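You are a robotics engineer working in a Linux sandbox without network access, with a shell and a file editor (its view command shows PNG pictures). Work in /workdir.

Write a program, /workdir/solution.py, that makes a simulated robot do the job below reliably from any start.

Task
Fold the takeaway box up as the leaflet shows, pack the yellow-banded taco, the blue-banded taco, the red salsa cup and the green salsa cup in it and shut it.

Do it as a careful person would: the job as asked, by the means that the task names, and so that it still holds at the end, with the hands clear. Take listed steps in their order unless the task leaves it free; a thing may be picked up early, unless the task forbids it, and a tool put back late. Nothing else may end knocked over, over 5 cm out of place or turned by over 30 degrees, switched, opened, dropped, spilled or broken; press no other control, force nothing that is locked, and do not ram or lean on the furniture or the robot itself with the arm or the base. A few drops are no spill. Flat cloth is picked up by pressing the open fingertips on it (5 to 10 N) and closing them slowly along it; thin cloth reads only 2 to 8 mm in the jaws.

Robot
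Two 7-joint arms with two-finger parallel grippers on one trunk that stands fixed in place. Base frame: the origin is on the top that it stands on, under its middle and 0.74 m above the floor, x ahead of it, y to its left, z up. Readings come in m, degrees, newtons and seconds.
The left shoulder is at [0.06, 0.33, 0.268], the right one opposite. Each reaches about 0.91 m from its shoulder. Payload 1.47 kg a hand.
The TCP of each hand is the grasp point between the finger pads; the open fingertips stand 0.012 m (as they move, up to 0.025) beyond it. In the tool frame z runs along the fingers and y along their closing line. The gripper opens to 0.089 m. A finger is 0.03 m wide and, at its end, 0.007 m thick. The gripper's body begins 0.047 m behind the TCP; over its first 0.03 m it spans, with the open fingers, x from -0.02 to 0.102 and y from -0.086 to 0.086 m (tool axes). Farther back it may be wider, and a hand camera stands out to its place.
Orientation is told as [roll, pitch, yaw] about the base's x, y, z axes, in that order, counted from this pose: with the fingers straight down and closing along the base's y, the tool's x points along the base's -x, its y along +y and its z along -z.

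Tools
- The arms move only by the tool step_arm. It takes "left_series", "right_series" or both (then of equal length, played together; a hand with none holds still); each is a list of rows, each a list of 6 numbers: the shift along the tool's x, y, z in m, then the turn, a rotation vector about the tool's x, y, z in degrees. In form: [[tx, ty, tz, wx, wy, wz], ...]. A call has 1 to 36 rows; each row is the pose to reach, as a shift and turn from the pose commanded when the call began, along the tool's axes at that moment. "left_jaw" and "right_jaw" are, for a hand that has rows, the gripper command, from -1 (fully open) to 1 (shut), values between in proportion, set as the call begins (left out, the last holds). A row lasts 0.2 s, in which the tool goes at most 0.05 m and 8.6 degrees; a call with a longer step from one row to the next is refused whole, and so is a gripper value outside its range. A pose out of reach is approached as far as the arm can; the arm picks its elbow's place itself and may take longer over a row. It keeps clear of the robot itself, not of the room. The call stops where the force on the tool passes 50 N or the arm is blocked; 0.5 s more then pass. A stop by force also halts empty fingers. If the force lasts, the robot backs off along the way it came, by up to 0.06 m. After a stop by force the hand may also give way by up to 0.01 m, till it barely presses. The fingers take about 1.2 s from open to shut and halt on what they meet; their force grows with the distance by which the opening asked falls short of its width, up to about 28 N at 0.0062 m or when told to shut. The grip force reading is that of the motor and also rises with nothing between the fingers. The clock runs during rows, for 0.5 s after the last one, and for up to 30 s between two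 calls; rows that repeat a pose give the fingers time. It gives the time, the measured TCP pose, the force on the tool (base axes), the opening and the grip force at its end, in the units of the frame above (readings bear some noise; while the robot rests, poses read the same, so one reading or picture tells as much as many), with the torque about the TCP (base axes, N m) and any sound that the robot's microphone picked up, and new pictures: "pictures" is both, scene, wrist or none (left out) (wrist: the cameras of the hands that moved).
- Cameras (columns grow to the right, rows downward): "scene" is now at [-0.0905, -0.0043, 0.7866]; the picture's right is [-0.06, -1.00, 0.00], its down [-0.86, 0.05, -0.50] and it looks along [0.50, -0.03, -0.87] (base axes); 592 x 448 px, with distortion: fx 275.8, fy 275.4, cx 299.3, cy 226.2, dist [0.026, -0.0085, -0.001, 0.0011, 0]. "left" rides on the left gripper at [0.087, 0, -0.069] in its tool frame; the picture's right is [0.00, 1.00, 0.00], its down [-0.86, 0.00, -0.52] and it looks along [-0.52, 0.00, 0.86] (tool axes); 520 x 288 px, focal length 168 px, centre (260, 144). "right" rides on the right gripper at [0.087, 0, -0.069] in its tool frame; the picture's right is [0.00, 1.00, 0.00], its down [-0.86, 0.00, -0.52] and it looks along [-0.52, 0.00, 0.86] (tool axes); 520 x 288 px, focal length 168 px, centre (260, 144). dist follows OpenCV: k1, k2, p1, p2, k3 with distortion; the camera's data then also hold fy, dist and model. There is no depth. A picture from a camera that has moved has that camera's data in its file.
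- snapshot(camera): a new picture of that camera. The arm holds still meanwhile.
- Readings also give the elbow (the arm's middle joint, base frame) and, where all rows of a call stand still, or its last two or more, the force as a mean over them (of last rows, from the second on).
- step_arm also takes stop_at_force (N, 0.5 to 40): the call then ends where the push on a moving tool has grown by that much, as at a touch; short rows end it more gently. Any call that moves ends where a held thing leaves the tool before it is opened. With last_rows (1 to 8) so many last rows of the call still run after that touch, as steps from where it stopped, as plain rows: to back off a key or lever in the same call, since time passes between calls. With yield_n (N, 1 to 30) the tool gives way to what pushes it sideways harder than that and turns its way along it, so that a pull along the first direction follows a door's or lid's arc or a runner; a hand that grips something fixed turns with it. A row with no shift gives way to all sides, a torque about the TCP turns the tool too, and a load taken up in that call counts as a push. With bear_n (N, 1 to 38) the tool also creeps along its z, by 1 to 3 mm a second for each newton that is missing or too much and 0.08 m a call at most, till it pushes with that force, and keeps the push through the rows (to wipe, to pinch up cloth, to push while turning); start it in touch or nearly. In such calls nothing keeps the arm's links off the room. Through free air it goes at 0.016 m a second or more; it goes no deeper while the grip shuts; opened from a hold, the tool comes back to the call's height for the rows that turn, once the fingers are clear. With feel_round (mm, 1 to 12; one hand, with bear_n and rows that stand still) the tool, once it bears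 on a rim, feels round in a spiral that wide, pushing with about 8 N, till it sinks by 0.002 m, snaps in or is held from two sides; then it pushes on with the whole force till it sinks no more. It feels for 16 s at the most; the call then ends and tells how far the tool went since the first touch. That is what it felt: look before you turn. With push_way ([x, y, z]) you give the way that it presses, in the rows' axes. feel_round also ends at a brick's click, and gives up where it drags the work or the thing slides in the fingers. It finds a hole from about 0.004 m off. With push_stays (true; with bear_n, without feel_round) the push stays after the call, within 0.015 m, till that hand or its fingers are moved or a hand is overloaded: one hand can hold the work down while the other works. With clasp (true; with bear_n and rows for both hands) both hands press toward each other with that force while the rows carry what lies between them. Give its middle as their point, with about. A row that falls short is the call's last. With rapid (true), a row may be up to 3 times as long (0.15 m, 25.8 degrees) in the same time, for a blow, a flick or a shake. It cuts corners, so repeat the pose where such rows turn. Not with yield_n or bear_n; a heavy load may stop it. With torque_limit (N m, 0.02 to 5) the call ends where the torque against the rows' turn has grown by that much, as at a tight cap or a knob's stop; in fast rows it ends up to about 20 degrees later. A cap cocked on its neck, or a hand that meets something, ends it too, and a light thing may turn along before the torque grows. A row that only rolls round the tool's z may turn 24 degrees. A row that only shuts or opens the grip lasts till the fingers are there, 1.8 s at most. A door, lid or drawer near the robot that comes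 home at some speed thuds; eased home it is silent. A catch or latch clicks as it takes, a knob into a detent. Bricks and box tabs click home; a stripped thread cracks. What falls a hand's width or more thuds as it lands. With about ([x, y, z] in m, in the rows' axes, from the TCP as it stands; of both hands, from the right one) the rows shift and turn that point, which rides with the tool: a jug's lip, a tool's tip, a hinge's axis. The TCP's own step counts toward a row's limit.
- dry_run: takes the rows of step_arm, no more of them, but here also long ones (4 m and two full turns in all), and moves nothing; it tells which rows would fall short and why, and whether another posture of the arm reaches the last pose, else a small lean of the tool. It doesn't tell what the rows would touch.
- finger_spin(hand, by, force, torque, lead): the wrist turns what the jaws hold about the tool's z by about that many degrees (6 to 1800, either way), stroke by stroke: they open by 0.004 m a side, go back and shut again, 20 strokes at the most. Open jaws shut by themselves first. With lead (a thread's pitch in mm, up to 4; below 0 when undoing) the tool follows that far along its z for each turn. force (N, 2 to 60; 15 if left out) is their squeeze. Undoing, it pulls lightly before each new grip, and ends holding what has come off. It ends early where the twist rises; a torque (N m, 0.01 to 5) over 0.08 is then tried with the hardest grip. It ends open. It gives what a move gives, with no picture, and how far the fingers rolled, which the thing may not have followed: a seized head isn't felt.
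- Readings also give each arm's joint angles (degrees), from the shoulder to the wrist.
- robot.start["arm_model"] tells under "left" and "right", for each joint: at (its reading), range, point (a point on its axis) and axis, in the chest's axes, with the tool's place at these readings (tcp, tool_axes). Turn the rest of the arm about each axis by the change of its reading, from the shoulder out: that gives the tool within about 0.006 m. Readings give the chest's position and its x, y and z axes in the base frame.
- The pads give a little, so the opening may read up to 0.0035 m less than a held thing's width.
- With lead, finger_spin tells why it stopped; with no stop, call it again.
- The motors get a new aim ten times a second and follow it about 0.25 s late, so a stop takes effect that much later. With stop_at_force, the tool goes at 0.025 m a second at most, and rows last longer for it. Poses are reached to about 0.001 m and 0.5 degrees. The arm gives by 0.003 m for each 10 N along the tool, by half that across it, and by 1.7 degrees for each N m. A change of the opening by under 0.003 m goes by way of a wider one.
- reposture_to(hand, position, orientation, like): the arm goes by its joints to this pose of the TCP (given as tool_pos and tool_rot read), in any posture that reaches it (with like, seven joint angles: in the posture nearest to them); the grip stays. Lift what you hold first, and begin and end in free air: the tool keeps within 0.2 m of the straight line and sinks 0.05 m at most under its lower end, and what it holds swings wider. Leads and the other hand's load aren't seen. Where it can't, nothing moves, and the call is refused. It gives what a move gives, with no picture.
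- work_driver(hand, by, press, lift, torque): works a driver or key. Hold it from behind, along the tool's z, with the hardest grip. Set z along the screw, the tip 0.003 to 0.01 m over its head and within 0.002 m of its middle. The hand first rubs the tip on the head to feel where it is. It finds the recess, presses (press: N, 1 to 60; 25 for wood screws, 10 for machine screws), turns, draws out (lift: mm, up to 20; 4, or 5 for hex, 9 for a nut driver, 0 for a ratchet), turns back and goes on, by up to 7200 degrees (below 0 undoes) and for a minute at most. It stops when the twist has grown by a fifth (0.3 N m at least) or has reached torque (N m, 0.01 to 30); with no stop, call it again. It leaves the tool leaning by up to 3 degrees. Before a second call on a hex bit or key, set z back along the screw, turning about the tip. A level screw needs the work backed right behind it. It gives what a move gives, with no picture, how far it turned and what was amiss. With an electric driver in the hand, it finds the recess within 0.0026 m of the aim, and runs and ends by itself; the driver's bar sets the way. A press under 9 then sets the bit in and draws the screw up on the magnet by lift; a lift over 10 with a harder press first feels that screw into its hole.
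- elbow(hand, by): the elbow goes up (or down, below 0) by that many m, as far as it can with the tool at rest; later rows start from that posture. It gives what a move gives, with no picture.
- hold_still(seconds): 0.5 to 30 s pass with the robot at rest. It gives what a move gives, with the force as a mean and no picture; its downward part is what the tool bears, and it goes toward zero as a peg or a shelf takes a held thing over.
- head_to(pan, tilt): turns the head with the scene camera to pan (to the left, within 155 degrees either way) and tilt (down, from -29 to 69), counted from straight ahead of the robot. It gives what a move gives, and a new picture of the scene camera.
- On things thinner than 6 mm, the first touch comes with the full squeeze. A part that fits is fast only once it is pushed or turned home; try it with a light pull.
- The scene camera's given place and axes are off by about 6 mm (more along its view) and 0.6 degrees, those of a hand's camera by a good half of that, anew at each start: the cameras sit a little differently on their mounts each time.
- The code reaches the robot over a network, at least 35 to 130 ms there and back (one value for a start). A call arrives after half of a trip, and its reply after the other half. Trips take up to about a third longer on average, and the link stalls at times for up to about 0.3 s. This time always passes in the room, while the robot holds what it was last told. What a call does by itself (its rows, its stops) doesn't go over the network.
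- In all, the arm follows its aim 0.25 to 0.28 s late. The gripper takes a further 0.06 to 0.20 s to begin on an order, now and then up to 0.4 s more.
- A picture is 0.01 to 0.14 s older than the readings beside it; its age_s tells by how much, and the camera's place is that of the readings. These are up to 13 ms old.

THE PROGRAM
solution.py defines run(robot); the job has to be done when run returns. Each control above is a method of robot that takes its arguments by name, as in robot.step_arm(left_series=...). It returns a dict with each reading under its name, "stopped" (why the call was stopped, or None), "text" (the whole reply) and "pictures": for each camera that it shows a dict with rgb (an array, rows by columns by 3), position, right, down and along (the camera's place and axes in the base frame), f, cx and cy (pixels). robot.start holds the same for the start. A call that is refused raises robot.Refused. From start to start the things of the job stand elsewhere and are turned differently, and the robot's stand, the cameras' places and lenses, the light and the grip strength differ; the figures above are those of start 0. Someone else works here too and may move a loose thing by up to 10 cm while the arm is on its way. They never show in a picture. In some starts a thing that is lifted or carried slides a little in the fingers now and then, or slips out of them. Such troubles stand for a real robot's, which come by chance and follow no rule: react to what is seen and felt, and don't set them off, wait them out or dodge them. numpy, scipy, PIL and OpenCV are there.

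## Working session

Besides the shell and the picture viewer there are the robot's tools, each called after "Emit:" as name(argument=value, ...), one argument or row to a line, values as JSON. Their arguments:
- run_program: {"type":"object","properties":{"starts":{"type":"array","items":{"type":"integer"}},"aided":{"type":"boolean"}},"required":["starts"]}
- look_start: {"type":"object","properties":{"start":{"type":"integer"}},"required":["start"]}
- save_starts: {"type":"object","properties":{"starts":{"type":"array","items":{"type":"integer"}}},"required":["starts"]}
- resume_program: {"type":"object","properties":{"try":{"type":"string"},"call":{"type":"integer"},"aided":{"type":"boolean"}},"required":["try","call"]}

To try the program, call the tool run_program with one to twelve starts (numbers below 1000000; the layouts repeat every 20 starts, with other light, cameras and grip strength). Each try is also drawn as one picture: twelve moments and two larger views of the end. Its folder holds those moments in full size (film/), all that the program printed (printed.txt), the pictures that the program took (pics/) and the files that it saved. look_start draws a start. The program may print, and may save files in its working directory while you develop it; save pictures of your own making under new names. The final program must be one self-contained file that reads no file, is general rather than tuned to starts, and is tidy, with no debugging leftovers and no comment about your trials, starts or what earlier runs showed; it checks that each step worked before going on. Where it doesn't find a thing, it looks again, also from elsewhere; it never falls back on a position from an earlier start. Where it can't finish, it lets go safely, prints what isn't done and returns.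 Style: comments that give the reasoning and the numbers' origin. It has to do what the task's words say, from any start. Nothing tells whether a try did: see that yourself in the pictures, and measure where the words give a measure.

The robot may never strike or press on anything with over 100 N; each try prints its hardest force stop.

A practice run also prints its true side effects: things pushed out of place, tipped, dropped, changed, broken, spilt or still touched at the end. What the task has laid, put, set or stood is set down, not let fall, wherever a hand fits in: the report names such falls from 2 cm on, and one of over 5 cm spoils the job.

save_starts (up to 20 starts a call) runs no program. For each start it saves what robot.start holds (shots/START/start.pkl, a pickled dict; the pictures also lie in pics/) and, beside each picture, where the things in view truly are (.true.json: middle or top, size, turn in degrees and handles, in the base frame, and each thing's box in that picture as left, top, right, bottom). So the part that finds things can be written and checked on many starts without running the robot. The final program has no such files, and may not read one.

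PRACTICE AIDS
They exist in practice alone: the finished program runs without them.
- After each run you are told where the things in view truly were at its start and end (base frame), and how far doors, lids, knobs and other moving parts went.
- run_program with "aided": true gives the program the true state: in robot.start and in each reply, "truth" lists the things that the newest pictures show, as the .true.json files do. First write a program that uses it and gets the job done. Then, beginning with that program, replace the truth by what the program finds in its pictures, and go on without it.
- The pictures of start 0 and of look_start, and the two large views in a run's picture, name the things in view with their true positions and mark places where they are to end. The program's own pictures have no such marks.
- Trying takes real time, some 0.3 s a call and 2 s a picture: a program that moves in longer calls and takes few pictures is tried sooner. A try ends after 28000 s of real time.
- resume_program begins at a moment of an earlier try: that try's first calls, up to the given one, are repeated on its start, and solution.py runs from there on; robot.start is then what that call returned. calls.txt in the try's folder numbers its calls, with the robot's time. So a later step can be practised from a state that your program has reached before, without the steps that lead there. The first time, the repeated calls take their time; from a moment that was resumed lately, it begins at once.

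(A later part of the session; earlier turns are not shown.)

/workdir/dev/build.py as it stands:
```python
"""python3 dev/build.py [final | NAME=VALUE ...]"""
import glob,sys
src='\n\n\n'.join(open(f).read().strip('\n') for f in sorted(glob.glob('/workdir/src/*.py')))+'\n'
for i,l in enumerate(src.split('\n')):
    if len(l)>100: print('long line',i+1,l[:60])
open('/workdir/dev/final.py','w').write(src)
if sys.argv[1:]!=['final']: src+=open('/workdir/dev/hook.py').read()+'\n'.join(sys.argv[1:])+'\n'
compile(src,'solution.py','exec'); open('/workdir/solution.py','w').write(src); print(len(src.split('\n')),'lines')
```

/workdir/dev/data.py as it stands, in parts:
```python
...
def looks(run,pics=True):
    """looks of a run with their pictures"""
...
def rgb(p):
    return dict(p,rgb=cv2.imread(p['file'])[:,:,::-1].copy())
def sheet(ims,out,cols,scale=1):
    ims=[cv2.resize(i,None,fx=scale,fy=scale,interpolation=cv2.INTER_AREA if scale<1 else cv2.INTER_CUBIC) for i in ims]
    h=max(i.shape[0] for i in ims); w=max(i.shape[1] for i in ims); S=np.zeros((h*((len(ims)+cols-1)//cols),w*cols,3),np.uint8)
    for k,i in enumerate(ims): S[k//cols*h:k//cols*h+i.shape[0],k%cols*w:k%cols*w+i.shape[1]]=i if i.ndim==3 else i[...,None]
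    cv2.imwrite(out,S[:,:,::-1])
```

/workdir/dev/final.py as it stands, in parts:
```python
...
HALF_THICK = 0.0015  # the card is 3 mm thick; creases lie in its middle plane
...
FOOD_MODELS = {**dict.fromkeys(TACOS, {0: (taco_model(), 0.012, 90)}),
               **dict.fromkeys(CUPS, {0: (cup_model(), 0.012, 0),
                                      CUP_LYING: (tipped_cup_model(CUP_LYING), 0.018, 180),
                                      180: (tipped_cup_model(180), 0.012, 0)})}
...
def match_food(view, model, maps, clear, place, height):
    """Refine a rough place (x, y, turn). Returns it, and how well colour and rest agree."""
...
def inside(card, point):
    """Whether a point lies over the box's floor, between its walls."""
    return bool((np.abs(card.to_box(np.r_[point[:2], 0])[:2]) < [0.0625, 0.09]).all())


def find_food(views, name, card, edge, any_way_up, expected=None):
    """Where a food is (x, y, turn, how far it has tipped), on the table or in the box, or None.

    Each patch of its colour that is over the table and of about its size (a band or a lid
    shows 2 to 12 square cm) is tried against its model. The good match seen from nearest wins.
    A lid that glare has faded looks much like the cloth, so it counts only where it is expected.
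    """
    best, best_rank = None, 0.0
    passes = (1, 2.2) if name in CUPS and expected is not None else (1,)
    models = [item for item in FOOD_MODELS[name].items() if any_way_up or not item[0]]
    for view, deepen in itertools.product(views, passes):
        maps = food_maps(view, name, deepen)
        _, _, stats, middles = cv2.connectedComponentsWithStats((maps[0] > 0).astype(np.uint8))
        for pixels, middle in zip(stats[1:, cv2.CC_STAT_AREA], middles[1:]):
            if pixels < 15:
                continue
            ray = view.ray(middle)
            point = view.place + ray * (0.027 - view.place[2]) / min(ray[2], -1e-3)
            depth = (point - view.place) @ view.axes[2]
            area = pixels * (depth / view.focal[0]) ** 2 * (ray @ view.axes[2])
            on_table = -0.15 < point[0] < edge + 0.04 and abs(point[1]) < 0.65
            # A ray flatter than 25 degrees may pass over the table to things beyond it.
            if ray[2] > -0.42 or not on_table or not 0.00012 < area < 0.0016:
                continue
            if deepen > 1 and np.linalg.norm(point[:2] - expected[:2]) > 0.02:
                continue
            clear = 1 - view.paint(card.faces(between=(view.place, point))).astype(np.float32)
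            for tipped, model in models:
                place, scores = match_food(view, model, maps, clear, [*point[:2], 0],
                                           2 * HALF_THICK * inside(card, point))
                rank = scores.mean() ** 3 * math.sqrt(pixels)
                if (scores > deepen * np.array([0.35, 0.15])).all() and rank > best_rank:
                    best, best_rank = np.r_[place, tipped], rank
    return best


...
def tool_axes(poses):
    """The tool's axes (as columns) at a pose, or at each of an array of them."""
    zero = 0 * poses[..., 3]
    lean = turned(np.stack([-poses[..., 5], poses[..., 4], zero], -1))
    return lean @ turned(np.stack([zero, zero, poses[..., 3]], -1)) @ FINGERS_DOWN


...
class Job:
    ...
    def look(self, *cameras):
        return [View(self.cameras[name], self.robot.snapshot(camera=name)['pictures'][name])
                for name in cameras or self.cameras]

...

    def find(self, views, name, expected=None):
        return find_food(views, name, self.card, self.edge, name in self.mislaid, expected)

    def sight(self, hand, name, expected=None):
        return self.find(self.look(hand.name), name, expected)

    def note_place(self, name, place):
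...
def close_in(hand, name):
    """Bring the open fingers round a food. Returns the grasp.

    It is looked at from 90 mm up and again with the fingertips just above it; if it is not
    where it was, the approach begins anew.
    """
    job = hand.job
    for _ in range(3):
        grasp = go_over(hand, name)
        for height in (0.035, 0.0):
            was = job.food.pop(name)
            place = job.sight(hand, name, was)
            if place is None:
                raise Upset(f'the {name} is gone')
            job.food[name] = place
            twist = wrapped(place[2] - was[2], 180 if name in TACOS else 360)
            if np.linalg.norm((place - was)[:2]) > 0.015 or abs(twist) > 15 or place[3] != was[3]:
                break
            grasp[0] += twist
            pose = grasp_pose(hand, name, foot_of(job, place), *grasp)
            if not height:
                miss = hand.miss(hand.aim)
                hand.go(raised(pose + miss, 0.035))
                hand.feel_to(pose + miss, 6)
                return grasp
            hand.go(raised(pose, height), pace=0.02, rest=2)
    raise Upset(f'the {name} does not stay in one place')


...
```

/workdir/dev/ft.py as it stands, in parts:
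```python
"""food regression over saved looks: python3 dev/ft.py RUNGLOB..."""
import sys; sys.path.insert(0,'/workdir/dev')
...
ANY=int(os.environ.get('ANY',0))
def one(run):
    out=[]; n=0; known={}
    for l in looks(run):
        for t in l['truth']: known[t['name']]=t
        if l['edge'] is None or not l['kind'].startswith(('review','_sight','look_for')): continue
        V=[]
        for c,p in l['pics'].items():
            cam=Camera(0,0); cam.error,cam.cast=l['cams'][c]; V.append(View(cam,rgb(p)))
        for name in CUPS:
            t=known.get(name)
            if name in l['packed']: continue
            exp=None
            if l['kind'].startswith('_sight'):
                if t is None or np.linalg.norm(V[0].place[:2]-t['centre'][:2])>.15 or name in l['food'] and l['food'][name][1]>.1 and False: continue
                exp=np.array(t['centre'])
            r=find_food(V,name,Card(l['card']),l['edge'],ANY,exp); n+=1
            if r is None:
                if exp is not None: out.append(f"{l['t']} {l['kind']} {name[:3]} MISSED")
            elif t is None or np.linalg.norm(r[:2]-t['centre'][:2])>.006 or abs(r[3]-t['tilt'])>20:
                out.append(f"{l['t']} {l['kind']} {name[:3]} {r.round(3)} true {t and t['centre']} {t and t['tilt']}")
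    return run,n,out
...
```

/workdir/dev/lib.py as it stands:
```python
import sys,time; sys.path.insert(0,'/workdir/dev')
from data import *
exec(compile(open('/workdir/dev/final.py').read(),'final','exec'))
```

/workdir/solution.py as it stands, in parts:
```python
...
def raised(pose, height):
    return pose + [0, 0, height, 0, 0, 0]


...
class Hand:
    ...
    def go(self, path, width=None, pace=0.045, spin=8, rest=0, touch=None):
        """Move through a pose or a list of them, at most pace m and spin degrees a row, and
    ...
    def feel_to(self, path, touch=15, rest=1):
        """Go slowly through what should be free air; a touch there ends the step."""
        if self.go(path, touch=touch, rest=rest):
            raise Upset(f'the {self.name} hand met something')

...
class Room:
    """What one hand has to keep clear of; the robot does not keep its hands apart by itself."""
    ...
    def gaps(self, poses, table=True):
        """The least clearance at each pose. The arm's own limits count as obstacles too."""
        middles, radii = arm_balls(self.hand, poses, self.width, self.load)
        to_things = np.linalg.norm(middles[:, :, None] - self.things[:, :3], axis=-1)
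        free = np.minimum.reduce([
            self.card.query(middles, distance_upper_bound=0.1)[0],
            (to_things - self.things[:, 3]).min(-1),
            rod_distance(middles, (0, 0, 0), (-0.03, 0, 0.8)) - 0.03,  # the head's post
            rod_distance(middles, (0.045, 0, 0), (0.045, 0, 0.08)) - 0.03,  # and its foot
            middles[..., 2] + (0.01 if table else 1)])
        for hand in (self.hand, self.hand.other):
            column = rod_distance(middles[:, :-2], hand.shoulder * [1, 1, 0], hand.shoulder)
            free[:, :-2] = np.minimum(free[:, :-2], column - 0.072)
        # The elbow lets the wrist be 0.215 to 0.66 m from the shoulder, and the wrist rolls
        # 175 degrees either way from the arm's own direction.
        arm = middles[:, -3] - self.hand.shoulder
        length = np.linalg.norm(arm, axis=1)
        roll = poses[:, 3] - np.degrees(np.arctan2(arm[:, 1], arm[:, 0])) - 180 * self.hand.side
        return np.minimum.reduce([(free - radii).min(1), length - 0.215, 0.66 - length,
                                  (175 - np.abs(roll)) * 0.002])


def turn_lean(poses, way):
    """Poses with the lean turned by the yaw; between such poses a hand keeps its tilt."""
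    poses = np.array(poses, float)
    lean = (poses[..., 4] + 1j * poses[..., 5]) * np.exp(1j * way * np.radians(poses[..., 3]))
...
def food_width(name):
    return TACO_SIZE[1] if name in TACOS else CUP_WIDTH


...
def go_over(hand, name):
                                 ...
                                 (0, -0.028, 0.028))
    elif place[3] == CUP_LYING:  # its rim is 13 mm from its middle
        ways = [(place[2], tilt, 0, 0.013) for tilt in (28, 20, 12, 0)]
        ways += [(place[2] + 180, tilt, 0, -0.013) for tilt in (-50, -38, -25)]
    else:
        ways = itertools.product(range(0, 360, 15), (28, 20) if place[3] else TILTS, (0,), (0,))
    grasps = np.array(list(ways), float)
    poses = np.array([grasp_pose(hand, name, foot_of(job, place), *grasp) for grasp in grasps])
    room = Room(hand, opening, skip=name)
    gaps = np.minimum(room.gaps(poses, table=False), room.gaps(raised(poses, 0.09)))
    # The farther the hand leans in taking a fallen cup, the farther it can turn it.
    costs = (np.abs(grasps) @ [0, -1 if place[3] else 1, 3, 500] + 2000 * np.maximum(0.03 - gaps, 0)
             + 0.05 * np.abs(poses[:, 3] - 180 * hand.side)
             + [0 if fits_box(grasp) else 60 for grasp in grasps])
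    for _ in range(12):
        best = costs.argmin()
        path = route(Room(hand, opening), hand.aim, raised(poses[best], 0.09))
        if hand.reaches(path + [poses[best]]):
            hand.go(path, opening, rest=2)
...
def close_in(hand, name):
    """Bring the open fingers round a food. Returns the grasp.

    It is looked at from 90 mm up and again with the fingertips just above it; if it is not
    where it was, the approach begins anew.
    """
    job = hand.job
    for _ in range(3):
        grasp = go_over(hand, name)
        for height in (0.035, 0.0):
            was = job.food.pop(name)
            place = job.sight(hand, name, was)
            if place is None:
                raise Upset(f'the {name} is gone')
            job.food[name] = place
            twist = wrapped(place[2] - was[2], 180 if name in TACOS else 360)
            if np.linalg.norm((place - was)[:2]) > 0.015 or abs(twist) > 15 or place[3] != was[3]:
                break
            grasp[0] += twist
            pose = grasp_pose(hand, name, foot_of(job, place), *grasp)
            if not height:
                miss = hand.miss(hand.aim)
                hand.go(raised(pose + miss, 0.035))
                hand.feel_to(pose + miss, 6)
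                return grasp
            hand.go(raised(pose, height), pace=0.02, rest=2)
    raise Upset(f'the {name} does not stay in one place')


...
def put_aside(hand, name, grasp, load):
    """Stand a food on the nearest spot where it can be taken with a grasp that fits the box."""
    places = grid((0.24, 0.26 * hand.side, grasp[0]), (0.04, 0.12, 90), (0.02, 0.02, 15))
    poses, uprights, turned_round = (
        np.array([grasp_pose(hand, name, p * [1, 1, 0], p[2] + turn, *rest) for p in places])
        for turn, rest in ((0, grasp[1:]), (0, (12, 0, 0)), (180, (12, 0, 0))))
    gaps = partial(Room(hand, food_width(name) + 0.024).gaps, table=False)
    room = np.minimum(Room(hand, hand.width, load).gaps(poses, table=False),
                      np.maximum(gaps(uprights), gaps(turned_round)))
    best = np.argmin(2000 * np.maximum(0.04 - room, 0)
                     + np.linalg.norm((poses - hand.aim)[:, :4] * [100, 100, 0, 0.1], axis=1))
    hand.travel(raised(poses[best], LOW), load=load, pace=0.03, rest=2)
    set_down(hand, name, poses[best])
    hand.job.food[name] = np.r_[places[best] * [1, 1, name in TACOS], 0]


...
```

Emit:
resume_program(
  try="082_start5",
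  call=460,
  aided=true,
)

```text
start 5: the program ran to its end; ended at 1834 s after 446 calls; force stops 0; side effects: none; picture: runs/086_start5/film.png
truly, at the start (base frame, m): takeaway box middle [0.25, 0.051, 0.002], turned 86.0 degrees; yellow-banded taco middle [0.077, -0.144, 0.014], turned 110.0 degrees; takeaway box inside top [0.246, 0.051, 0.003], turned 86.0 degrees; blue-banded taco middle [0.208, -0.247, 0.014], turned -72.0 degrees; red salsa cup middle [0.276, 0.365, 0.015], turned 160.0 degrees; green salsa cup middle [0.314, 0.476, 0.015], turned 38.0 degrees; takeaway box left front ear middle [0.333, -0.079, 0.002], turned to -0.0 degrees (shut 90.0, open 0.0); takeaway box front wall middle [0.343, 0.044, 0.002], turned to 0.0 degrees (shut 90.0, open 0.0); takeaway box left outer wall middle [0.241, -0.076, 0.002], turned to 0.0 degrees (shut 90.0, open 0.0); takeaway box right inner wall middle [0.264, 0.242, 0.002], turned to 0.0 degrees (shut 90.0, open 0.0); takeaway box right front ear middle [0.351, 0.167, 0.002], turned to -0.0 degrees (shut 90.0, open 0.0); takeaway box left wall top middle [0.238, -0.108, 0.002], turned to 0.0 degrees (shut 90.0, open 0.0); takeaway box right wall top middle [0.262, 0.21, 0.002], turned to 0.0 degrees (shut 90.0, open 0.0); takeaway box left inner wall middle [0.236, -0.14, 0.002], turned to 0.0 degrees (shut 90.0, open 0.0); takeaway box right outer wall middle [0.26, 0.178, 0.002], turned to 0.0 degrees (shut 90.0, open 0.0); takeaway box left back ear middle [0.15, -0.065, 0.002], turned to 0.0 degrees (shut 90.0, open 0.0)
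truly, at the end (base frame, m): takeaway box middle [0.303, -0.005, 0.002], turned 103.0 degrees; yellow-banded taco middle [0.303, -0.043, 0.017], turned 19.0 degrees; takeaway box inside top [0.3, -0.006, 0.003], turned 103.0 degrees; blue-banded taco middle [0.335, -0.125, 0.014], turned -174.0 degrees; red salsa cup middle [0.255, 0.036, 0.018], turned 171.0 degrees; green salsa cup middle [0.28, 0.38, 0.015], turned 63.0 degrees; takeaway box left lid wing middle [0.293, -0.119, 0.114], turned to 0.5 degrees (shut 90.0, open 0.0); takeaway box left wall top middle [0.324, -0.098, 0.059], turned to 91.9 degrees (shut 90.0, open 0.0); takeaway box right lid wing middle [0.245, 0.093, 0.114], turned to -1.4 degrees (shut 90.0, open 0.0); takeaway box tuck flap middle [0.314, -0.003, 0.187], turned to 0.0 degrees (shut 90.0, open 0.0); takeaway box right wall top middle [0.282, 0.088, 0.059], turned to 93.1 degrees (shut 90.0, open 0.0); takeaway box left outer wall middle [0.325, -0.101, 0.031], turned to 89.5 degrees (shut 90.0, open 0.0); takeaway box left inner wall middle [0.324, -0.095, 0.031], turned to 87.4 degrees (shut 90.0, open 0.0); takeaway box right outer wall middle [0.282, 0.091, 0.031], turned to 89.5 degrees (shut 90.0, open 0.0); takeaway box lid middle [0.269, -0.013, 0.112], turned to 37.1 degrees (shut 90.0, open 0.0); takeaway box right inner wall middle [0.283, 0.084, 0.031], turned to 86.2 degrees (shut 90.0, open 0.0)
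truly, parts that move: takeaway box left front ear turns from 90 (shut) to 0 (open) degrees: -0 at the start, -0 to 89.6 on the way, 89.6 at the end; takeaway box front wall turns from 90 (shut) to 0 (open) degrees: 0 at the start, 0 to 90.5 on the way, 90.5 at the end; takeaway box left outer wall turns from 90 (shut) to 0 (open) degrees: 0 at the start, 0 to 89.5 on the way, 89.5 at the end; takeaway box right inner wall turns from 90 (shut) to 0 (open) degrees: 0 at the start, 0 to 91.6 on the way, 86.2 at the end; takeaway box right front ear turns from 90 (shut) to 0 (open) degrees: -0 at the start, -0 to -0 on the way, -0 at the end; takeaway box left wall top turns from 90 (shut) to 0 (open) degrees: 0 at the start, 0 to 91.9 on the way, 91.9 at the end; takeaway box right wall top turns from 90 (shut) to 0 (open) degrees: 0 at the start, 0 to 94.5 on the way, 93.1 at the end; takeaway box left inner wall turns from 90 (shut) to 0 (open) degrees: 0 at the start, 0 to 93.7 on the way, 87.4 at the end
```

```bash
cd /workdir; grep -vE 'stand_by|joints|close_in|go_over|REVIEW|take:|lay:|set_down:[478]|pick_up:1[345]|changed by' runs/086_start5/log.txt | sed -E 's/front=.*//; s/yelIN.*gre/gre/' | cut -c1-130
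```

```text
RESTORE /workdir/runs/082_start5/state.pkl 28.6806 pack the green salsa cup
FOOD gre[2,0]
LAY 0.32 0.18 180 0.0525 0.0575 0 285
  pick_up:12J t954 L[-37,228,19] e[1,0,2] F[0,0,0] w45.2 g16 
  set_down:5 t965 L[-10,290,16] e[0,0,0] F[1,0,1] w45.2 g16 
FOOD gre[1,-1]LYING100t77
  pick_up:12J t993 L[-11,297,10] e[0,0,-1] F[0,0,0] w45.0 g13 
  set_down:5 t1008 L[-34,179,11] e[0,1,0] F[0,1,0] w45.0 g13 
FOOD gre[2,0]LYING183t77
GRASP gre [0.321,0.181,183.0,77.0] [363.0,-25.0,0.0,-0.013]
SIGHT gre [1.0,0.0,-175.0,77.0,77.0]
SIGHT gre [1.0,0.0,-175.0,77.0,77.0]
UPSET the left hand met something
  back_out:10 t1042 L[-55,179,123] e[-1,0,0] F[0,1,0] w68.9 g0 
FOOD gre[2,0]LYING-177t77
GRASP gre [0.321,0.181,-177.0,77.0] [-177.0,0.0,0.0,0.013]
SIGHT gre [0.0,0.0,-176.0,77.0,77.0]
SIGHT gre [-0.0,0.0,-173.0,77.0,77.0]
  pick_up:12J t1079 L[31,176,11] e[0,0,1] F[0,0,0] w45.5 g16 
  put_aside:11T t1086 L[5,219,40] e[0,0,0] F[0,0,0] w45.5 g16 
  set_down:5 t1089 L[5,219,26] e[0,0,0] F[0,0,1] w45.5 g16 
FOOD gre[1,0]
LAY 0.32 0.18 0 0.0463 0.0575 0 285
  pick_up:12J t1118 L[23,224,18] e[2,0,1] F[0,0,0] w45.3 g17 
  set_down:5 t1128 L[78,282,16] e[0,1,0] F[1,0,-1] w45.3 g17 
FOOD gre[0,1]LYING104t77
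  pick_up:12J t1154 L[77,291,13] e[0,0,1] F[0,0,0] w45.3 g16 
  set_down:5 t1165 L[58,171,13] e[0,0,0] F[0,0,1] w45.3 g16 
FOOD gre[1,0]LYING1t77
GRASP gre [0.321,0.18,1.0,77.0] [181.0,-50.0,0.0,-0.013]
SIGHT gre [-1.0,0.0,2.0,77.0,77.0]
SIGHT gre [-0.0,-0.0,3.0,77.0,77.0]
  pick_up:12J t1201 L[47,172,16] e[-1,-1,0] F[0,0,0] w45.7 g16 
  put_aside:11T t1210 L[25,285,38] e[-1,0,0] F[0,0,0] w45.7 g17 
  set_down:5 t1212 L[26,285,18] e[-1,0,1] F[0,-1,1] w45.7 g16 
FOOD gre[1,-1]
LAY 0.32 0.18 90 0.1171 0.0575 0 285
  pick_up:12J t1239 L[20,282,18] e[-1,0,1] F[0,0,0] w44.6 g14 
  set_down:5 t1249 L[77,280,16] e[-1,-1,0] F[0,0,-1] w44.6 g14 
FOOD gre[-1,2]LYING106t77
  pick_up:12J t1276 L[81,291,11] e[1,-1,1] F[0,0,0] w45.5 g13 
  set_down:5 t1284 L[48,187,12] e[1,1,0] F[0,0,-1] w45.5 g14 
FOOD gre[0,0]LYING86t77
GRASP gre [0.32,0.179,86.0,77.0] [266.0,-50.0,0.0,-0.013]
SIGHT gre [-1.0,1.0,87.0,77.0,77.0]
SIGHT gre [-0.0,1.0,87.0,77.0,77.0]
  pick_up:12J t1316 L[46,178,16] e[1,1,0] F[0,0,0] w45.3 g16 
  put_aside:11T t1325 L[14,244,37] e[0,0,-1] F[0,0,-1] w45.3 g16 
  set_down:5 t1327 L[13,245,19] e[0,0,0] F[1,0,1] w45.3 g16 
FOOD gre[1,0]
LAY 0.32 0.18 -90 0.0552 0.0575 0 285
  pick_up:12J t1353 L[12,242,17] e[0,0,1] F[0,0,0] w44.5 g14 
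  set_down:5 t1363 L[78,281,16] e[0,0,0] F[0,0,0] w44.5 g14 
FOOD gre[-1,0]LYING105t77
  pick_up:12J t1390 L[80,291,11] e[1,0,0] F[0,0,0] w45.2 g17 
  set_down:5 t1403 L[43,161,11] e[0,0,0] F[0,0,1] w45.2 g17 
FOOD gre[-2,-1]LYING-91t77
GRASP gre [0.319,0.179,-91.0,77.0] [-91.0,20.0,0.0,0.013]
SIGHT gre [-0.0,0.0,-89.0,77.0,77.0]
SIGHT gre [-2.0,0.0,-81.0,77.0,77.0]
  pick_up:12J t1440 L[42,166,15] e[-1,0,3] F[0,0,2] w45.3 g14 
  put_aside:11T t1449 L[8,215,41] e[0,0,0] F[0,0,0] w45.3 g14 
  set_down:5 t1451 L[9,215,24] e[0,0,0] F[0,0,-1] w45.3 g14 
FOOD gre[0,0]
LAY 0.33 0.28 None 0.0461 0.0575 0 285
  pick_up:12J t1480 L[22,224,16] e[0,-1,-1] F[0,0,0] w45.3 g13 
   !! step_arm ['stopped in row 19 (left hand): the held thing left the tool; the commanded pose is now the measured one']
UPSET the left hand was stopped: stopped in row 19 (left hand): the held thing left the tool; the commanded pose is now the measur
FOOD gre[0,0]
LAY 0.27 0.24 135 0.0641 0.0575 0 285
  pick_up:12J t1512 L[65,241,18] e[0,0,-1] F[0,0,0] w45.3 g13 
  set_down:5 t1523 L[93,284,17] e[0,0,0] F[1,0,1] w45.3 g13 
FOOD gre[0,0]LYING106t77
  pick_up:12J t1551 L[91,296,11] e[1,0,0] F[0,0,0] w45.0 g16 
  set_down:5 t1560 L[14,258,11] e[0,1,0] F[0,-1,-1] w45.0 g16 
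FOOD gre[2,0]LYING133t77
GRASP gre [0.273,0.239,133.0,77.0] [133.0,0.0,0.0,0.013]
SIGHT gre [1.0,1.0,137.0,77.0,77.0]
SIGHT gre [1.0,2.0,138.0,77.0,77.0]
  pick_up:12J t1588 L[16,257,10] e[1,0,0] F[0,0,0] w45.8 g14 
  put_aside:11T t1594 L[41,310,40] e[0,0,-1] F[0,0,-1] w45.8 g14 
  set_down:5 t1597 L[41,309,25] e[0,0,0] F[0,0,1] w45.8 g13 
FOOD gre[1,-1]
LAY 0.3 0.3 -135 0.1171 0.0575 0 285
  pick_up:12J t1623 L[43,290,19] e[0,0,0] F[0,0,0] w44.9 g14 
  set_down:5 t1632 L[94,283,16] e[0,0,0] F[1,0,1] w44.9 g13 
FOOD gre[-1,1]LYING102t77
  pick_up:12J t1660 L[99,293,11] e[-1,1,1] F[0,0,0] w44.8 g14 
   !! step_arm ['stopped in row 36 (left hand): the held thing left the tool; the commanded pose is now the measured one']
UPSET the left hand was stopped: stopped in row 36 (left hand): the held thing left the tool; the commanded pose is now the measur
FOOD gre[2,1]LYING-61t77
GRASP gre [0.304,0.297,-61.0,77.0] [119.0,-50.0,0.0,-0.013]
SIGHT gre [1.0,0.0,-63.0,77.0,77.0]
SIGHT gre [1.0,2.0,-63.0,77.0,77.0]
  pick_up:12J t1700 L[68,292,14] e[1,1,-1] F[0,0,0] w45.1 g16 
  put_aside:11T t1708 L[34,280,38] e[0,-1,0] F[0,0,0] w45.1 g16 
  set_down:5 t1710 L[35,281,18] e[0,0,0] F[1,1,1] w45.1 g16 
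FOOD gre[1,-1]
LAY 0.33 0.35 -45 0.1171 0.0575 0 285
  pick_up:12J t1735 L[36,283,16] e[-1,0,1] F[0,0,0] w44.4 g13 
  set_down:5 t1744 L[92,284,17] e[0,0,0] F[0,0,2] w44.4 g13 
FOOD gre[-3,0]LYING97t77
  pick_up:12J t1772 L[104,295,12] e[-1,-1,1] F[0,0,0] w45.0 g16 
  set_down:5 t1783 L[110,330,12] e[0,0,0] F[0,0,1] w45.0 g16 
FOOD gre[3,2]LYING-43t77
GRASP gre [0.332,0.352,-43.0,77.0] [137.0,-50.0,0.0,-0.013]
SIGHT gre [2.0,1.0,-45.0,77.0,77.0]
SIGHT gre [1.0,1.0,-44.0,77.0,77.0]
  pick_up:12J t1812 L[107,337,15] e[1,0,-1] F[0,0,0] w45.5 g16 
  put_aside:11T t1820 L[59,375,37] e[0,-1,0] F[0,0,0] w45.5 g16 
  set_down:5 t1822 L[58,376,20] e[0,0,0] F[0,-1,0] w45.5 g16 
FOOD gre[0,0]
END
```

```bash
cd /workdir; awk '/GRASP gre \[0.321,0.181,183/{f=1} f{print} /put_aside/{if(f)exit}' runs/086_start5/log.txt | cut -c1-190; grep -B4 'GRASP gre \[0.321,0.181,183' runs/086_start5/log.txt | cut -c1-150; cat > /tmp/c2.py <<'E'
import sys; sys.path.insert(0,'/workdir/dev')
from lib import *
L=[l for l in looks('086_start5') if 1025<l['t']<1078]
ims=[]
for l in L:
    for n,p in l['pics'].items():
        if n!='right': im=rgb(p)['rgb']; cv2.putText(im,f"{l['t']:.0f}{n[0]}",(2,14),0,.5,(255,255,0),1); ims.append(cv2.resize(im,(520,int(520*im.shape[0]/im.shape[1])))[:300])
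sheet(ims,'/tmp/o.png',3,.8)
E
python3 /tmp/c2.py
```

```text
GRASP gre [0.321,0.181,183.0,77.0] [363.0,-25.0,0.0,-0.013]
SIGHT gre [1.0,0.0,-175.0,77.0,77.0]
  close_in:25 t1038 L[-25,172,64] e[7,-5,13] F[-1,9,35] w68.9 g0 
SIGHT gre [1.0,0.0,-175.0,77.0,77.0]
  close_in:22 t1039 L[-29,175,61] e[6,-5,13] F[-5,11,35] w68.9 g0 
   !! step_arm ["stopped in row 1 (left hand): the force on the tool changed by as much as was asked; the commanded pose now lies on the row's line, as far along as the tool got"]
  close_in:23F t1040 L[-26,174,59] e[0,0,0] F[0,1,0] w68.9 g0 
UPSET the left hand met something
  back_out:10 t1042 L[-55,179,123] e[-1,0,0] F[0,1,0] w68.9 g0 
  stand_by:3T t1049 L[58,148,174] e[0,-1,0] F[0,0,0] w68.9 g0 
  stand_by:6J t1052 L[60,150,180] e[0,0,0] F[0,0,0] w88.9 g0 
  stand_by:3T t1054 R[60,-151,180] e[-1,-1,0] F[0,0,0] w88.8 g0 
REVIEW t1054.4 at[0.310,0.001,11] err[-0.4,0.2,-0.3] fit0.98 front=87/90 back=88 lid=32 LO=90 LR=89/93 LI=91/86 LFE=90 LBE=90 LW=-5/-1 RO=90 RR=89 RI=91/87 RFE=90 RBE=90
  joints [70,-9,-51,130,14,66,58] [82,-13,-62,130,10,65,61]
FOOD yelIN[-9,-37,17]y7t0 bluIN[1,-127,14]y-9t0 redIN[-40,49,18]y-21t0 gre[2,0]LYING-177t77
  stand_by:3T t1060 R[15,-237,181] e[0,0,1] F[0,-1,0] w88.8 g0 
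  go_over:27 t1070 L[32,176,105] e[-1,0,0] F[0,0,0] w69.0 g0 
GRASP gre [0.321,0.181,-177.0,77.0] [-177.0,0.0,0.0,0.013]
SIGHT gre [0.0,0.0,-176.0,77.0,77.0]
  close_in:25 t1073 L[32,176,51] e[1,0,0] F[0,0,0] w69.0 g0 
SIGHT gre [-0.0,0.0,-173.0,77.0,77.0]
  close_in:22 t1075 L[31,175,50] e[1,-1,0] F[1,0,-1] w69.0 g0 
  close_in:23F t1077 L[31,176,16] e[0,0,1] F[0,0,0] w69.0 g0 
  pick_up:12J t1079 L[31,176,11] e[0,0,1] F[0,0,0] w45.5 g16 
  pick_up:15 t1081 L[31,175,30] e[0,-1,-1] F[0,0,-1] w45.5 g16 
  put_aside:11T t1086 L[5,219,40] e[0,0,0] F[0,0,0] w45.5 g16 
  joints [11,-6,6,130,21,68,51] [81,-13,-61,130,9,65,62]
FOOD yelIN[-1,-43,17]y0t0 bluIN[-6,-120,14]y0t0 redIN[-26,44,18]y-22t0 gre[2,0]LYING183t77
  stand_by:3T t1029 R[59,-231,180] e[-2,-1,0] F[0,-1,0] w88.8 g0 
  go_over:27 t1034 L[-31,179,106] e[-1,0,0] F[0,0,0] w68.9 g0 
GRASP gre [0.321,0.181,183.0,77.0] [363.0,-25.0,0.0,-0.013]
```

View /tmp/o.png

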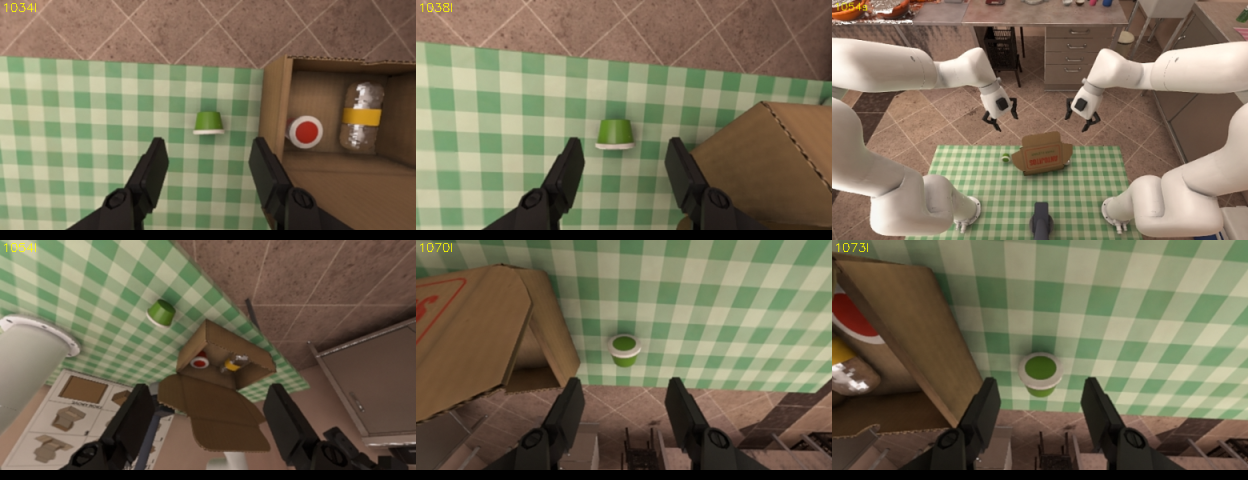

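```bash
cd /workdir; python3 - <<'E'
import sys,re; sys.path.insert(0,'dev'); from sub import sub
sub('40', '''                                  (175 - np.abs(roll)) * 0.002])
''', '''                                  (175 - np.abs(roll)) * 0.002])

    def shafts(self, poses):
        """The least clearance on the last 90 mm down to each of these poses on the table."""
        return np.min([self.gaps(raised(poses, z), table=False) for z in (0, 0.03, 0.06, 0.09)], 0)
''')
sub('70', '''    room = Room(hand, opening, skip=name)
    gaps = np.minimum(room.gaps(poses, table=False), room.gaps(raised(poses, 0.09)))
''', '''    gaps = Room(hand, opening, skip=name).shafts(poses)
''')
sub('70', '''    gaps = partial(Room(hand, food_width(name) + 0.024).gaps, table=False)
    room = np.minimum(Room(hand, hand.width, load).gaps(poses, table=False),
                      np.maximum(gaps(uprights), gaps(turned_round)))
''', '''    gaps = Room(hand, food_width(name) + 0.024).shafts
    room = np.minimum(Room(hand, hand.width, load).shafts(poses),
                      np.maximum(gaps(uprights), gaps(turned_round)))
''')
sub('70', '''            hand.go(raised(pose, height), pace=0.02, rest=2)
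''', '''            hand.feel_to(raised(pose, height), 6, rest=2)
''')
E
python3 dev/build.py; python3 dev/build.py "STATE='082_start5'" "CASES=[(.33,.28,None),(.32,.18,180),(.28,.22,None),(.34,.15,160)]"; cat dev/exp_lie.py >> solution.py
```

```text
2144 lines
2145 lines
```

Emit:
resume_program(
  try="082_start5",
  call=460,
  aided=true,
)

```text
start 5: the program crashed; ended at 1320 s after 185 calls; force stops 0; side effects: none; picture: runs/087_start5/film.png
truly, at the start (base frame, m): takeaway box middle [0.25, 0.051, 0.002], turned 86.0 degrees; yellow-banded taco middle [0.077, -0.144, 0.014], turned 110.0 degrees; takeaway box inside top [0.246, 0.051, 0.003], turned 86.0 degrees; blue-banded taco middle [0.208, -0.247, 0.014], turned -72.0 degrees; red salsa cup middle [0.276, 0.365, 0.015], turned 160.0 degrees; green salsa cup middle [0.314, 0.476, 0.015], turned 38.0 degrees; takeaway box left front ear middle [0.333, -0.079, 0.002], turned to -0.0 degrees (shut 90.0, open 0.0); takeaway box front wall middle [0.343, 0.044, 0.002], turned to 0.0 degrees (shut 90.0, open 0.0); takeaway box left outer wall middle [0.241, -0.076, 0.002], turned to 0.0 degrees (shut 90.0, open 0.0); takeaway box right inner wall middle [0.264, 0.242, 0.002], turned to 0.0 degrees (shut 90.0, open 0.0); takeaway box right front ear middle [0.351, 0.167, 0.002], turned to -0.0 degrees (shut 90.0, open 0.0); takeaway box left wall top middle [0.238, -0.108, 0.002], turned to 0.0 degrees (shut 90.0, open 0.0); takeaway box right wall top middle [0.262, 0.21, 0.002], turned to 0.0 degrees (shut 90.0, open 0.0); takeaway box left inner wall middle [0.236, -0.14, 0.002], turned to 0.0 degrees (shut 90.0, open 0.0); takeaway box right outer wall middle [0.26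, 0.178, 0.002], turned to 0.0 degrees (shut 90.0, open 0.0); takeaway box left back ear middle [0.15, -0.065, 0.002], turned to 0.0 degrees (shut 90.0, open 0.0)
truly, at the end (base frame, m): takeaway box middle [0.341, 0.001, 0.002], turned 90.0 degrees; yellow-banded taco middle [0.34, -0.041, 0.017], turned 0.0 degrees; takeaway box inside top [0.337, 0.001, 0.003], turned 90.0 degrees; blue-banded taco middle [0.334, -0.118, 0.014], turned -180.0 degrees; red salsa cup middle [0.315, 0.046, 0.018], turned 158.0 degrees; green salsa cup middle [0.28, 0.232, 0.015], turned 121.0 degrees; takeaway box right lid wing middle [0.269, 0.11, 0.123], turned to 0.0 degrees (shut 90.0, open 0.0); takeaway box right outer wall middle [0.341, 0.1, 0.031], turned to 89.5 degrees (shut 90.0, open 0.0); takeaway box right wall top middle [0.341, 0.096, 0.06], turned to 87.7 degrees (shut 90.0, open 0.0); takeaway box right inner wall middle [0.341, 0.093, 0.031], turned to 91.6 degrees (shut 90.0, open 0.0); takeaway box left wall top middle [0.341, -0.094, 0.06], turned to 85.5 degrees (shut 90.0, open 0.0); takeaway box left lid wing middle [0.27, -0.107, 0.123], turned to 1.1 degrees (shut 90.0, open 0.0); takeaway box left outer wall middle [0.341, -0.097, 0.031], turned to 89.5 degrees (shut 90.0, open 0.0); takeaway box left inner wall middle [0.341, -0.09, 0.032], turned to 93.7 degrees (shut 90.0, open 0.0); takeaway box tuck flap middle [0.264, 0.001, 0.209], turned to -0.0 degrees (shut 90.0, open 0.0); takeaway box lid middle [0.269, 0.001, 0.122], turned to 0.6 degrees (shut 90.0, open 0.0)
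truly, parts that move: takeaway box left front ear turns from 90 (shut) to 0 (open) degrees: -0 at the start, -0 to -0 on the way, -0 at the end; takeaway box front wall turns from 90 (shut) to 0 (open) degrees: 0 at the start, 0 to 90.5 on the way, 90.5 at the end; takeaway box left outer wall turns from 90 (shut) to 0 (open) degrees: 0 at the start, 0 to 89.5 on the way, 89.5 at the end; takeaway box right inner wall turns from 90 (shut) to 0 (open) degrees: 0 at the start, 0 to 91.6 on the way, 91.6 at the end; takeaway box right front ear turns from 90 (shut) to 0 (open) degrees: -0 at the start, -0 to -0 on the way, -0 at the end; takeaway box left wall top turns from 90 (shut) to 0 (open) degrees: 0 at the start, 0 to 85.5 on the way, 85.5 at the end; takeaway box right wall top turns from 90 (shut) to 0 (open) degrees: 0 at the start, 0 to 87.7 on the way, 87.7 at the end; takeaway box left inner wall turns from 90 (shut) to 0 (open) degrees: 0 at the start, 0 to 93.7 on the way, 93.7 at the end
Traceback (most recent call last):
  File "solution.py", line 2183, in run
    if lay(hand, name, x, y, h): right_it(hand, name)
       ~~~^^^^^^^^^^^^^^^^^^^^^
  File "solution.py", line 2161, in lay
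    load = take(a, np.array([0, 0, 0, 0])); hand.travel(raised(b, LOW), load=load, pace=.03, rest=2); set_down(hand, name, b); review(hand); return True
                                                                                                      ~~~~~~~~^^^^^^^^^^^^^^^
  File "solution.py", line 1656, in set_down
    hand.go(raised(hand.aim, 0.09), pace=0.03)
    ~~~~~~~^^^^^^^^^^^^^^^^^^^^^^^^^^^^^^^^^^^
  File "solution.py", line 2061, in _go
    try: return go0(s, *a, **kw)
                ~~~^^^^^^^^^^^^^
  File "solution.py", line 713, in go
    raise Upset(f'the {self.name} hand cannot reach its place')
<run_path>.Upset: the left hand cannot reach its place

During handling of the above exception, another exception occurred:

Traceback (most recent call last):
  File "solution.py", line 2185, in run
    log('UPSET', str(e)); back_out(job); review(hand); right_it(hand, name)
                          ~~~~~~~~^^^^^
  File "solution.py", line 1974, in back_out
    hand.go([pose, pose - np.r_[0.07 * tool_axes(pose)[:, 2], 0, 0, 0]], pace=0.015)
    ~~~~~~~^^^^^^^^^^^^^^^^^^^^^^^^^^^^^^^^^^^^^^^^^^^^^^^^^^^^^^^^^^^^^^^^^^^^^^^^^
  File "solution.py", line 2061, in _go
    try: return go0(s, *a, **kw)
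                ~~~^^^^^^^^^^^^^
  File "solution.py", line 713, in go
    raise Upset(f'the {self.name} hand cannot reach its place')
<run_path>.Upset: the left hand cannot reach its place
```

```bash
cd /workdir; grep -vE 'stand_by|joints|close_in|go_over|take:|lay:|set_down:[478]|pick_up:1[345]|changed by' runs/087_start5/log.txt | sed -E 's/err.*//; s/yelIN.*gre/gre/' | cut -c1-130
```

```text
RESTORE /workdir/runs/082_start5/state.pkl 28.6806 pack the green salsa cup
REVIEW t942.2 at[0.341,0.002,-0] 
FOOD gre[2,0]
LAY 0.33 0.28 None 0.0525 0.0575 0 285
  pick_up:12J t955 L[-38,228,18] e[0,0,2] F[0,0,0] w45.1 g16 
  set_down:5 t965 L[-10,290,16] e[0,0,0] F[0,1,1] w45.1 g16 
REVIEW t978.0 at[0.341,0.002,-0] 
FOOD gre[2,0]LYING99t77
  pick_up:12J t990 L[-11,297,12] e[-1,2,0] F[0,0,0] w45.5 g16 
  set_down:5 t1000 L[-10,269,17] e[0,1,0] F[0,-1,0] w45.5 g16 
REVIEW t1011.8 at[0.341,0.002,-0] 
FOOD gre[0,1]LYING0t180
GRASP gre [0.33,0.294,0.0,180.0] [0.0,28.0,0.0,0.0]
SIGHT gre [-2.0,0.0,0.0,180.0,180.0]
SIGHT gre [2.0,-5.0,-91.0,77.0,180.0]
GRASP gre [0.332,0.288,-91.0,77.0] [89.0,-25.0,0.0,-0.013]
SIGHT gre [-1.0,0.0,0.0,180.0,180.0]
GRASP gre [0.329,0.293,0.0,180.0] [0.0,28.0,0.0,0.0]
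SIGHT gre [-2.0,0.0,0.0,180.0,180.0]
SIGHT gre [3.0,-6.0,-89.0,77.0,180.0]
UPSET the green salsa cup does not stay in one place
  back_out:10 t1041 L[18,292,113] e[0,1,1] F[0,0,0] w68.9 g0 
REVIEW t1047.9 at[0.341,0.002,-0] 
FOOD gre[0,2]LYING0t180
GRASP gre [0.33,0.295,0.0,180.0] [0.0,28.0,0.0,0.0]
SIGHT gre [-1.0,1.0,0.0,180.0,180.0]
SIGHT gre [-5.0,-4.0,-94.0,77.0,180.0]
GRASP gre [0.325,0.289,-94.0,77.0] [86.0,-25.0,0.0,-0.013]
SIGHT gre [0.0,1.0,0.0,180.0,180.0]
GRASP gre [0.33,0.294,0.0,180.0] [0.0,28.0,0.0,0.0]
SIGHT gre [-2.0,0.0,0.0,180.0,180.0]
SIGHT gre [2.0,-6.0,-86.0,77.0,180.0]
UPSET the green salsa cup does not stay in one place
  back_out:10 t1077 L[16,292,112] e[-1,1,0] F[0,1,0] w69.0 g0 
REVIEW t1083.9 at[0.341,0.002,-0] 
FOOD gre[1,1]LYING0t180
GRASP gre [0.331,0.294,0.0,180.0] [0.0,28.0,0.0,0.0]
SIGHT gre [-2.0,0.0,0.0,180.0,180.0]
SIGHT gre [-1.0,-5.0,-91.0,77.0,180.0]
GRASP gre [0.329,0.288,-91.0,77.0] [89.0,-25.0,0.0,-0.013]
SIGHT gre [0.0,0.0,0.0,180.0,180.0]
GRASP gre [0.33,0.293,0.0,180.0] [0.0,28.0,0.0,0.0]
SIGHT gre [-1.0,1.0,0.0,180.0,180.0]
SIGHT gre [-0.0,-5.0,-92.0,77.0,180.0]
UPSET the green salsa cup does not stay in one place
  back_out:10 t1115 L[16,292,111] e[0,0,-1] F[0,1,0] w68.9 g0 
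REVIEW t1121.9 at[0.341,0.002,-0] 
FOOD gre[1,1]LYING0t180
LAY 0.32 0.18 180 0.1121 0.0575 0 285
  pick_up:12J t1135 L[-16,293,13] e[1,0,0] F[0,0,0] w39.5 g17 
  set_down:5 t1145 L[-9,289,21] e[0,0,0] F[0,0,1] w39.5 g17 
REVIEW t1160.8 at[0.341,0.001,-0] 
FOOD gre[1,-1]LYING-71t77
  pick_up:12J t1176 L[-2,281,11] e[-1,-2,1] F[0,0,0] w44.7 g13 
  set_down:5 t1186 L[-35,179,11] e[0,0,0] F[0,0,1] w44.7 g13 
REVIEW t1203.0 at[0.341,0.002,-0] 
FOOD gre[1,0]LYING-176t77
GRASP gre [0.322,0.173,-176.0,77.0] [-176.0,0.0,0.0,0.013]
SIGHT gre [1.0,0.0,-174.0,77.0,77.0]
SIGHT gre [1.0,0.0,-177.0,77.0,77.0]
  pick_up:12J t1229 L[-35,172,10] e[-2,1,-1] F[0,0,0] w44.3 g14 
  put_aside:11T t1236 L[-70,214,40] e[-1,0,0] F[-1,0,-1] w44.3 g13 
  set_down:5 t1238 L[-69,214,25] e[0,0,0] F[0,0,-1] w44.3 g13 
REVIEW t1254.8 at[0.341,0.002,-0] 
FOOD gre[0,0]
LAY 0.28 0.22 None 0.0404 0.0575 0 285
  pick_up:12J t1268 L[-59,225,17] e[1,-1,0] F[0,0,0] w44.4 g14 
  set_down:5 t1279 L[-11,289,17] e[1,0,1] F[1,0,0] w44.4 g13 
REVIEW t1292.4 at[0.341,0.002,-0] 
FOOD gre[0,0]LYING102t77
  pick_up:12J t1305 L[-17,295,12] e[-2,-1,1] F[0,0,0] w45.5 g16 
  set_down:5 t1317 L[-61,209,18] e[0,0,1] F[0,0,0] w45.5 g16 
   !! step_arm ["left hand out of reach, approached as far as the arm can: row 1 (row 1: the arm would meet the robot's body; shor
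UPSET the left hand cannot reach its place
   !! step_arm ["left hand out of reach, approached as far as the arm can: row 2 (row 2: the arm would meet the robot's body; shor
  back_out:10 t1320 L[-61,210,38] e[0,0,0] F[0,0,0] w52.1 g0 
```

```bash
cd /workdir; python3 - <<'E'
import sys,re; sys.path.insert(0,'dev'); from sub import sub
sub('20', '''def find_food(views, name, card, edge, any_way_up, expected=None):''', '''def find_food(views, name, card, edge, ways_up, expected=None):''')
sub('20', '''    models = [item for item in FOOD_MODELS[name].items() if any_way_up or not item[0]]
''', '')
sub('20', '''            for tipped, model in models:
                place, scores = match_food(view, model, maps, clear, [*point[:2], 0],
                                           2 * HALF_THICK * inside(card, point))
''', '''            for tipped in ways_up:
                place, scores = match_food(view, FOOD_MODELS[name][tipped], maps, clear,
                                           [*point[:2], 0], 2 * HALF_THICK * inside(card, point))
''')
sub('50', '''    def find(self, views, name, expected=None):
        return find_food(views, name, self.card, self.edge, name in self.mislaid, expected)

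    def sight(self, hand, name, expected=None):
        return self.find(self.look(hand.name), name, expected)
''', '''    def find(self, views, name, expected=None, ways_up=None):
        ways_up = ways_up or (FOOD_MODELS[name] if name in self.mislaid else [0])
        return find_food(views, name, self.card, self.edge, ways_up, expected)

    def sight(self, hand, name, *hints):
        return self.find(self.look(hand.name), name, *hints)
''')
sub('70', '''            place = job.sight(hand, name, was)
''', '''            # From low down a cup looks much the same whichever way up it is.
            place = job.sight(hand, name, was, None if height else [was[3]])
''')
sub('90', '''            hand.go([pose, pose - np.r_[0.07 * tool_axes(pose)[:, 2], 0, 0, 0]], pace=0.015)
''', '''            with contextlib.suppress(Upset):  # as far as the arm can
                hand.go([pose, pose - np.r_[0.07 * tool_axes(pose)[:, 2], 0, 0, 0]], pace=0.015)
''')
s=open('dev/ft.py').read().replace("l['edge'],ANY,exp)","l['edge'],FOOD_MODELS[name] if ANY else [0],exp)")
open('dev/ft.py','w').write(s)
E
python3 dev/build.py
```

```text
2146 lines
```

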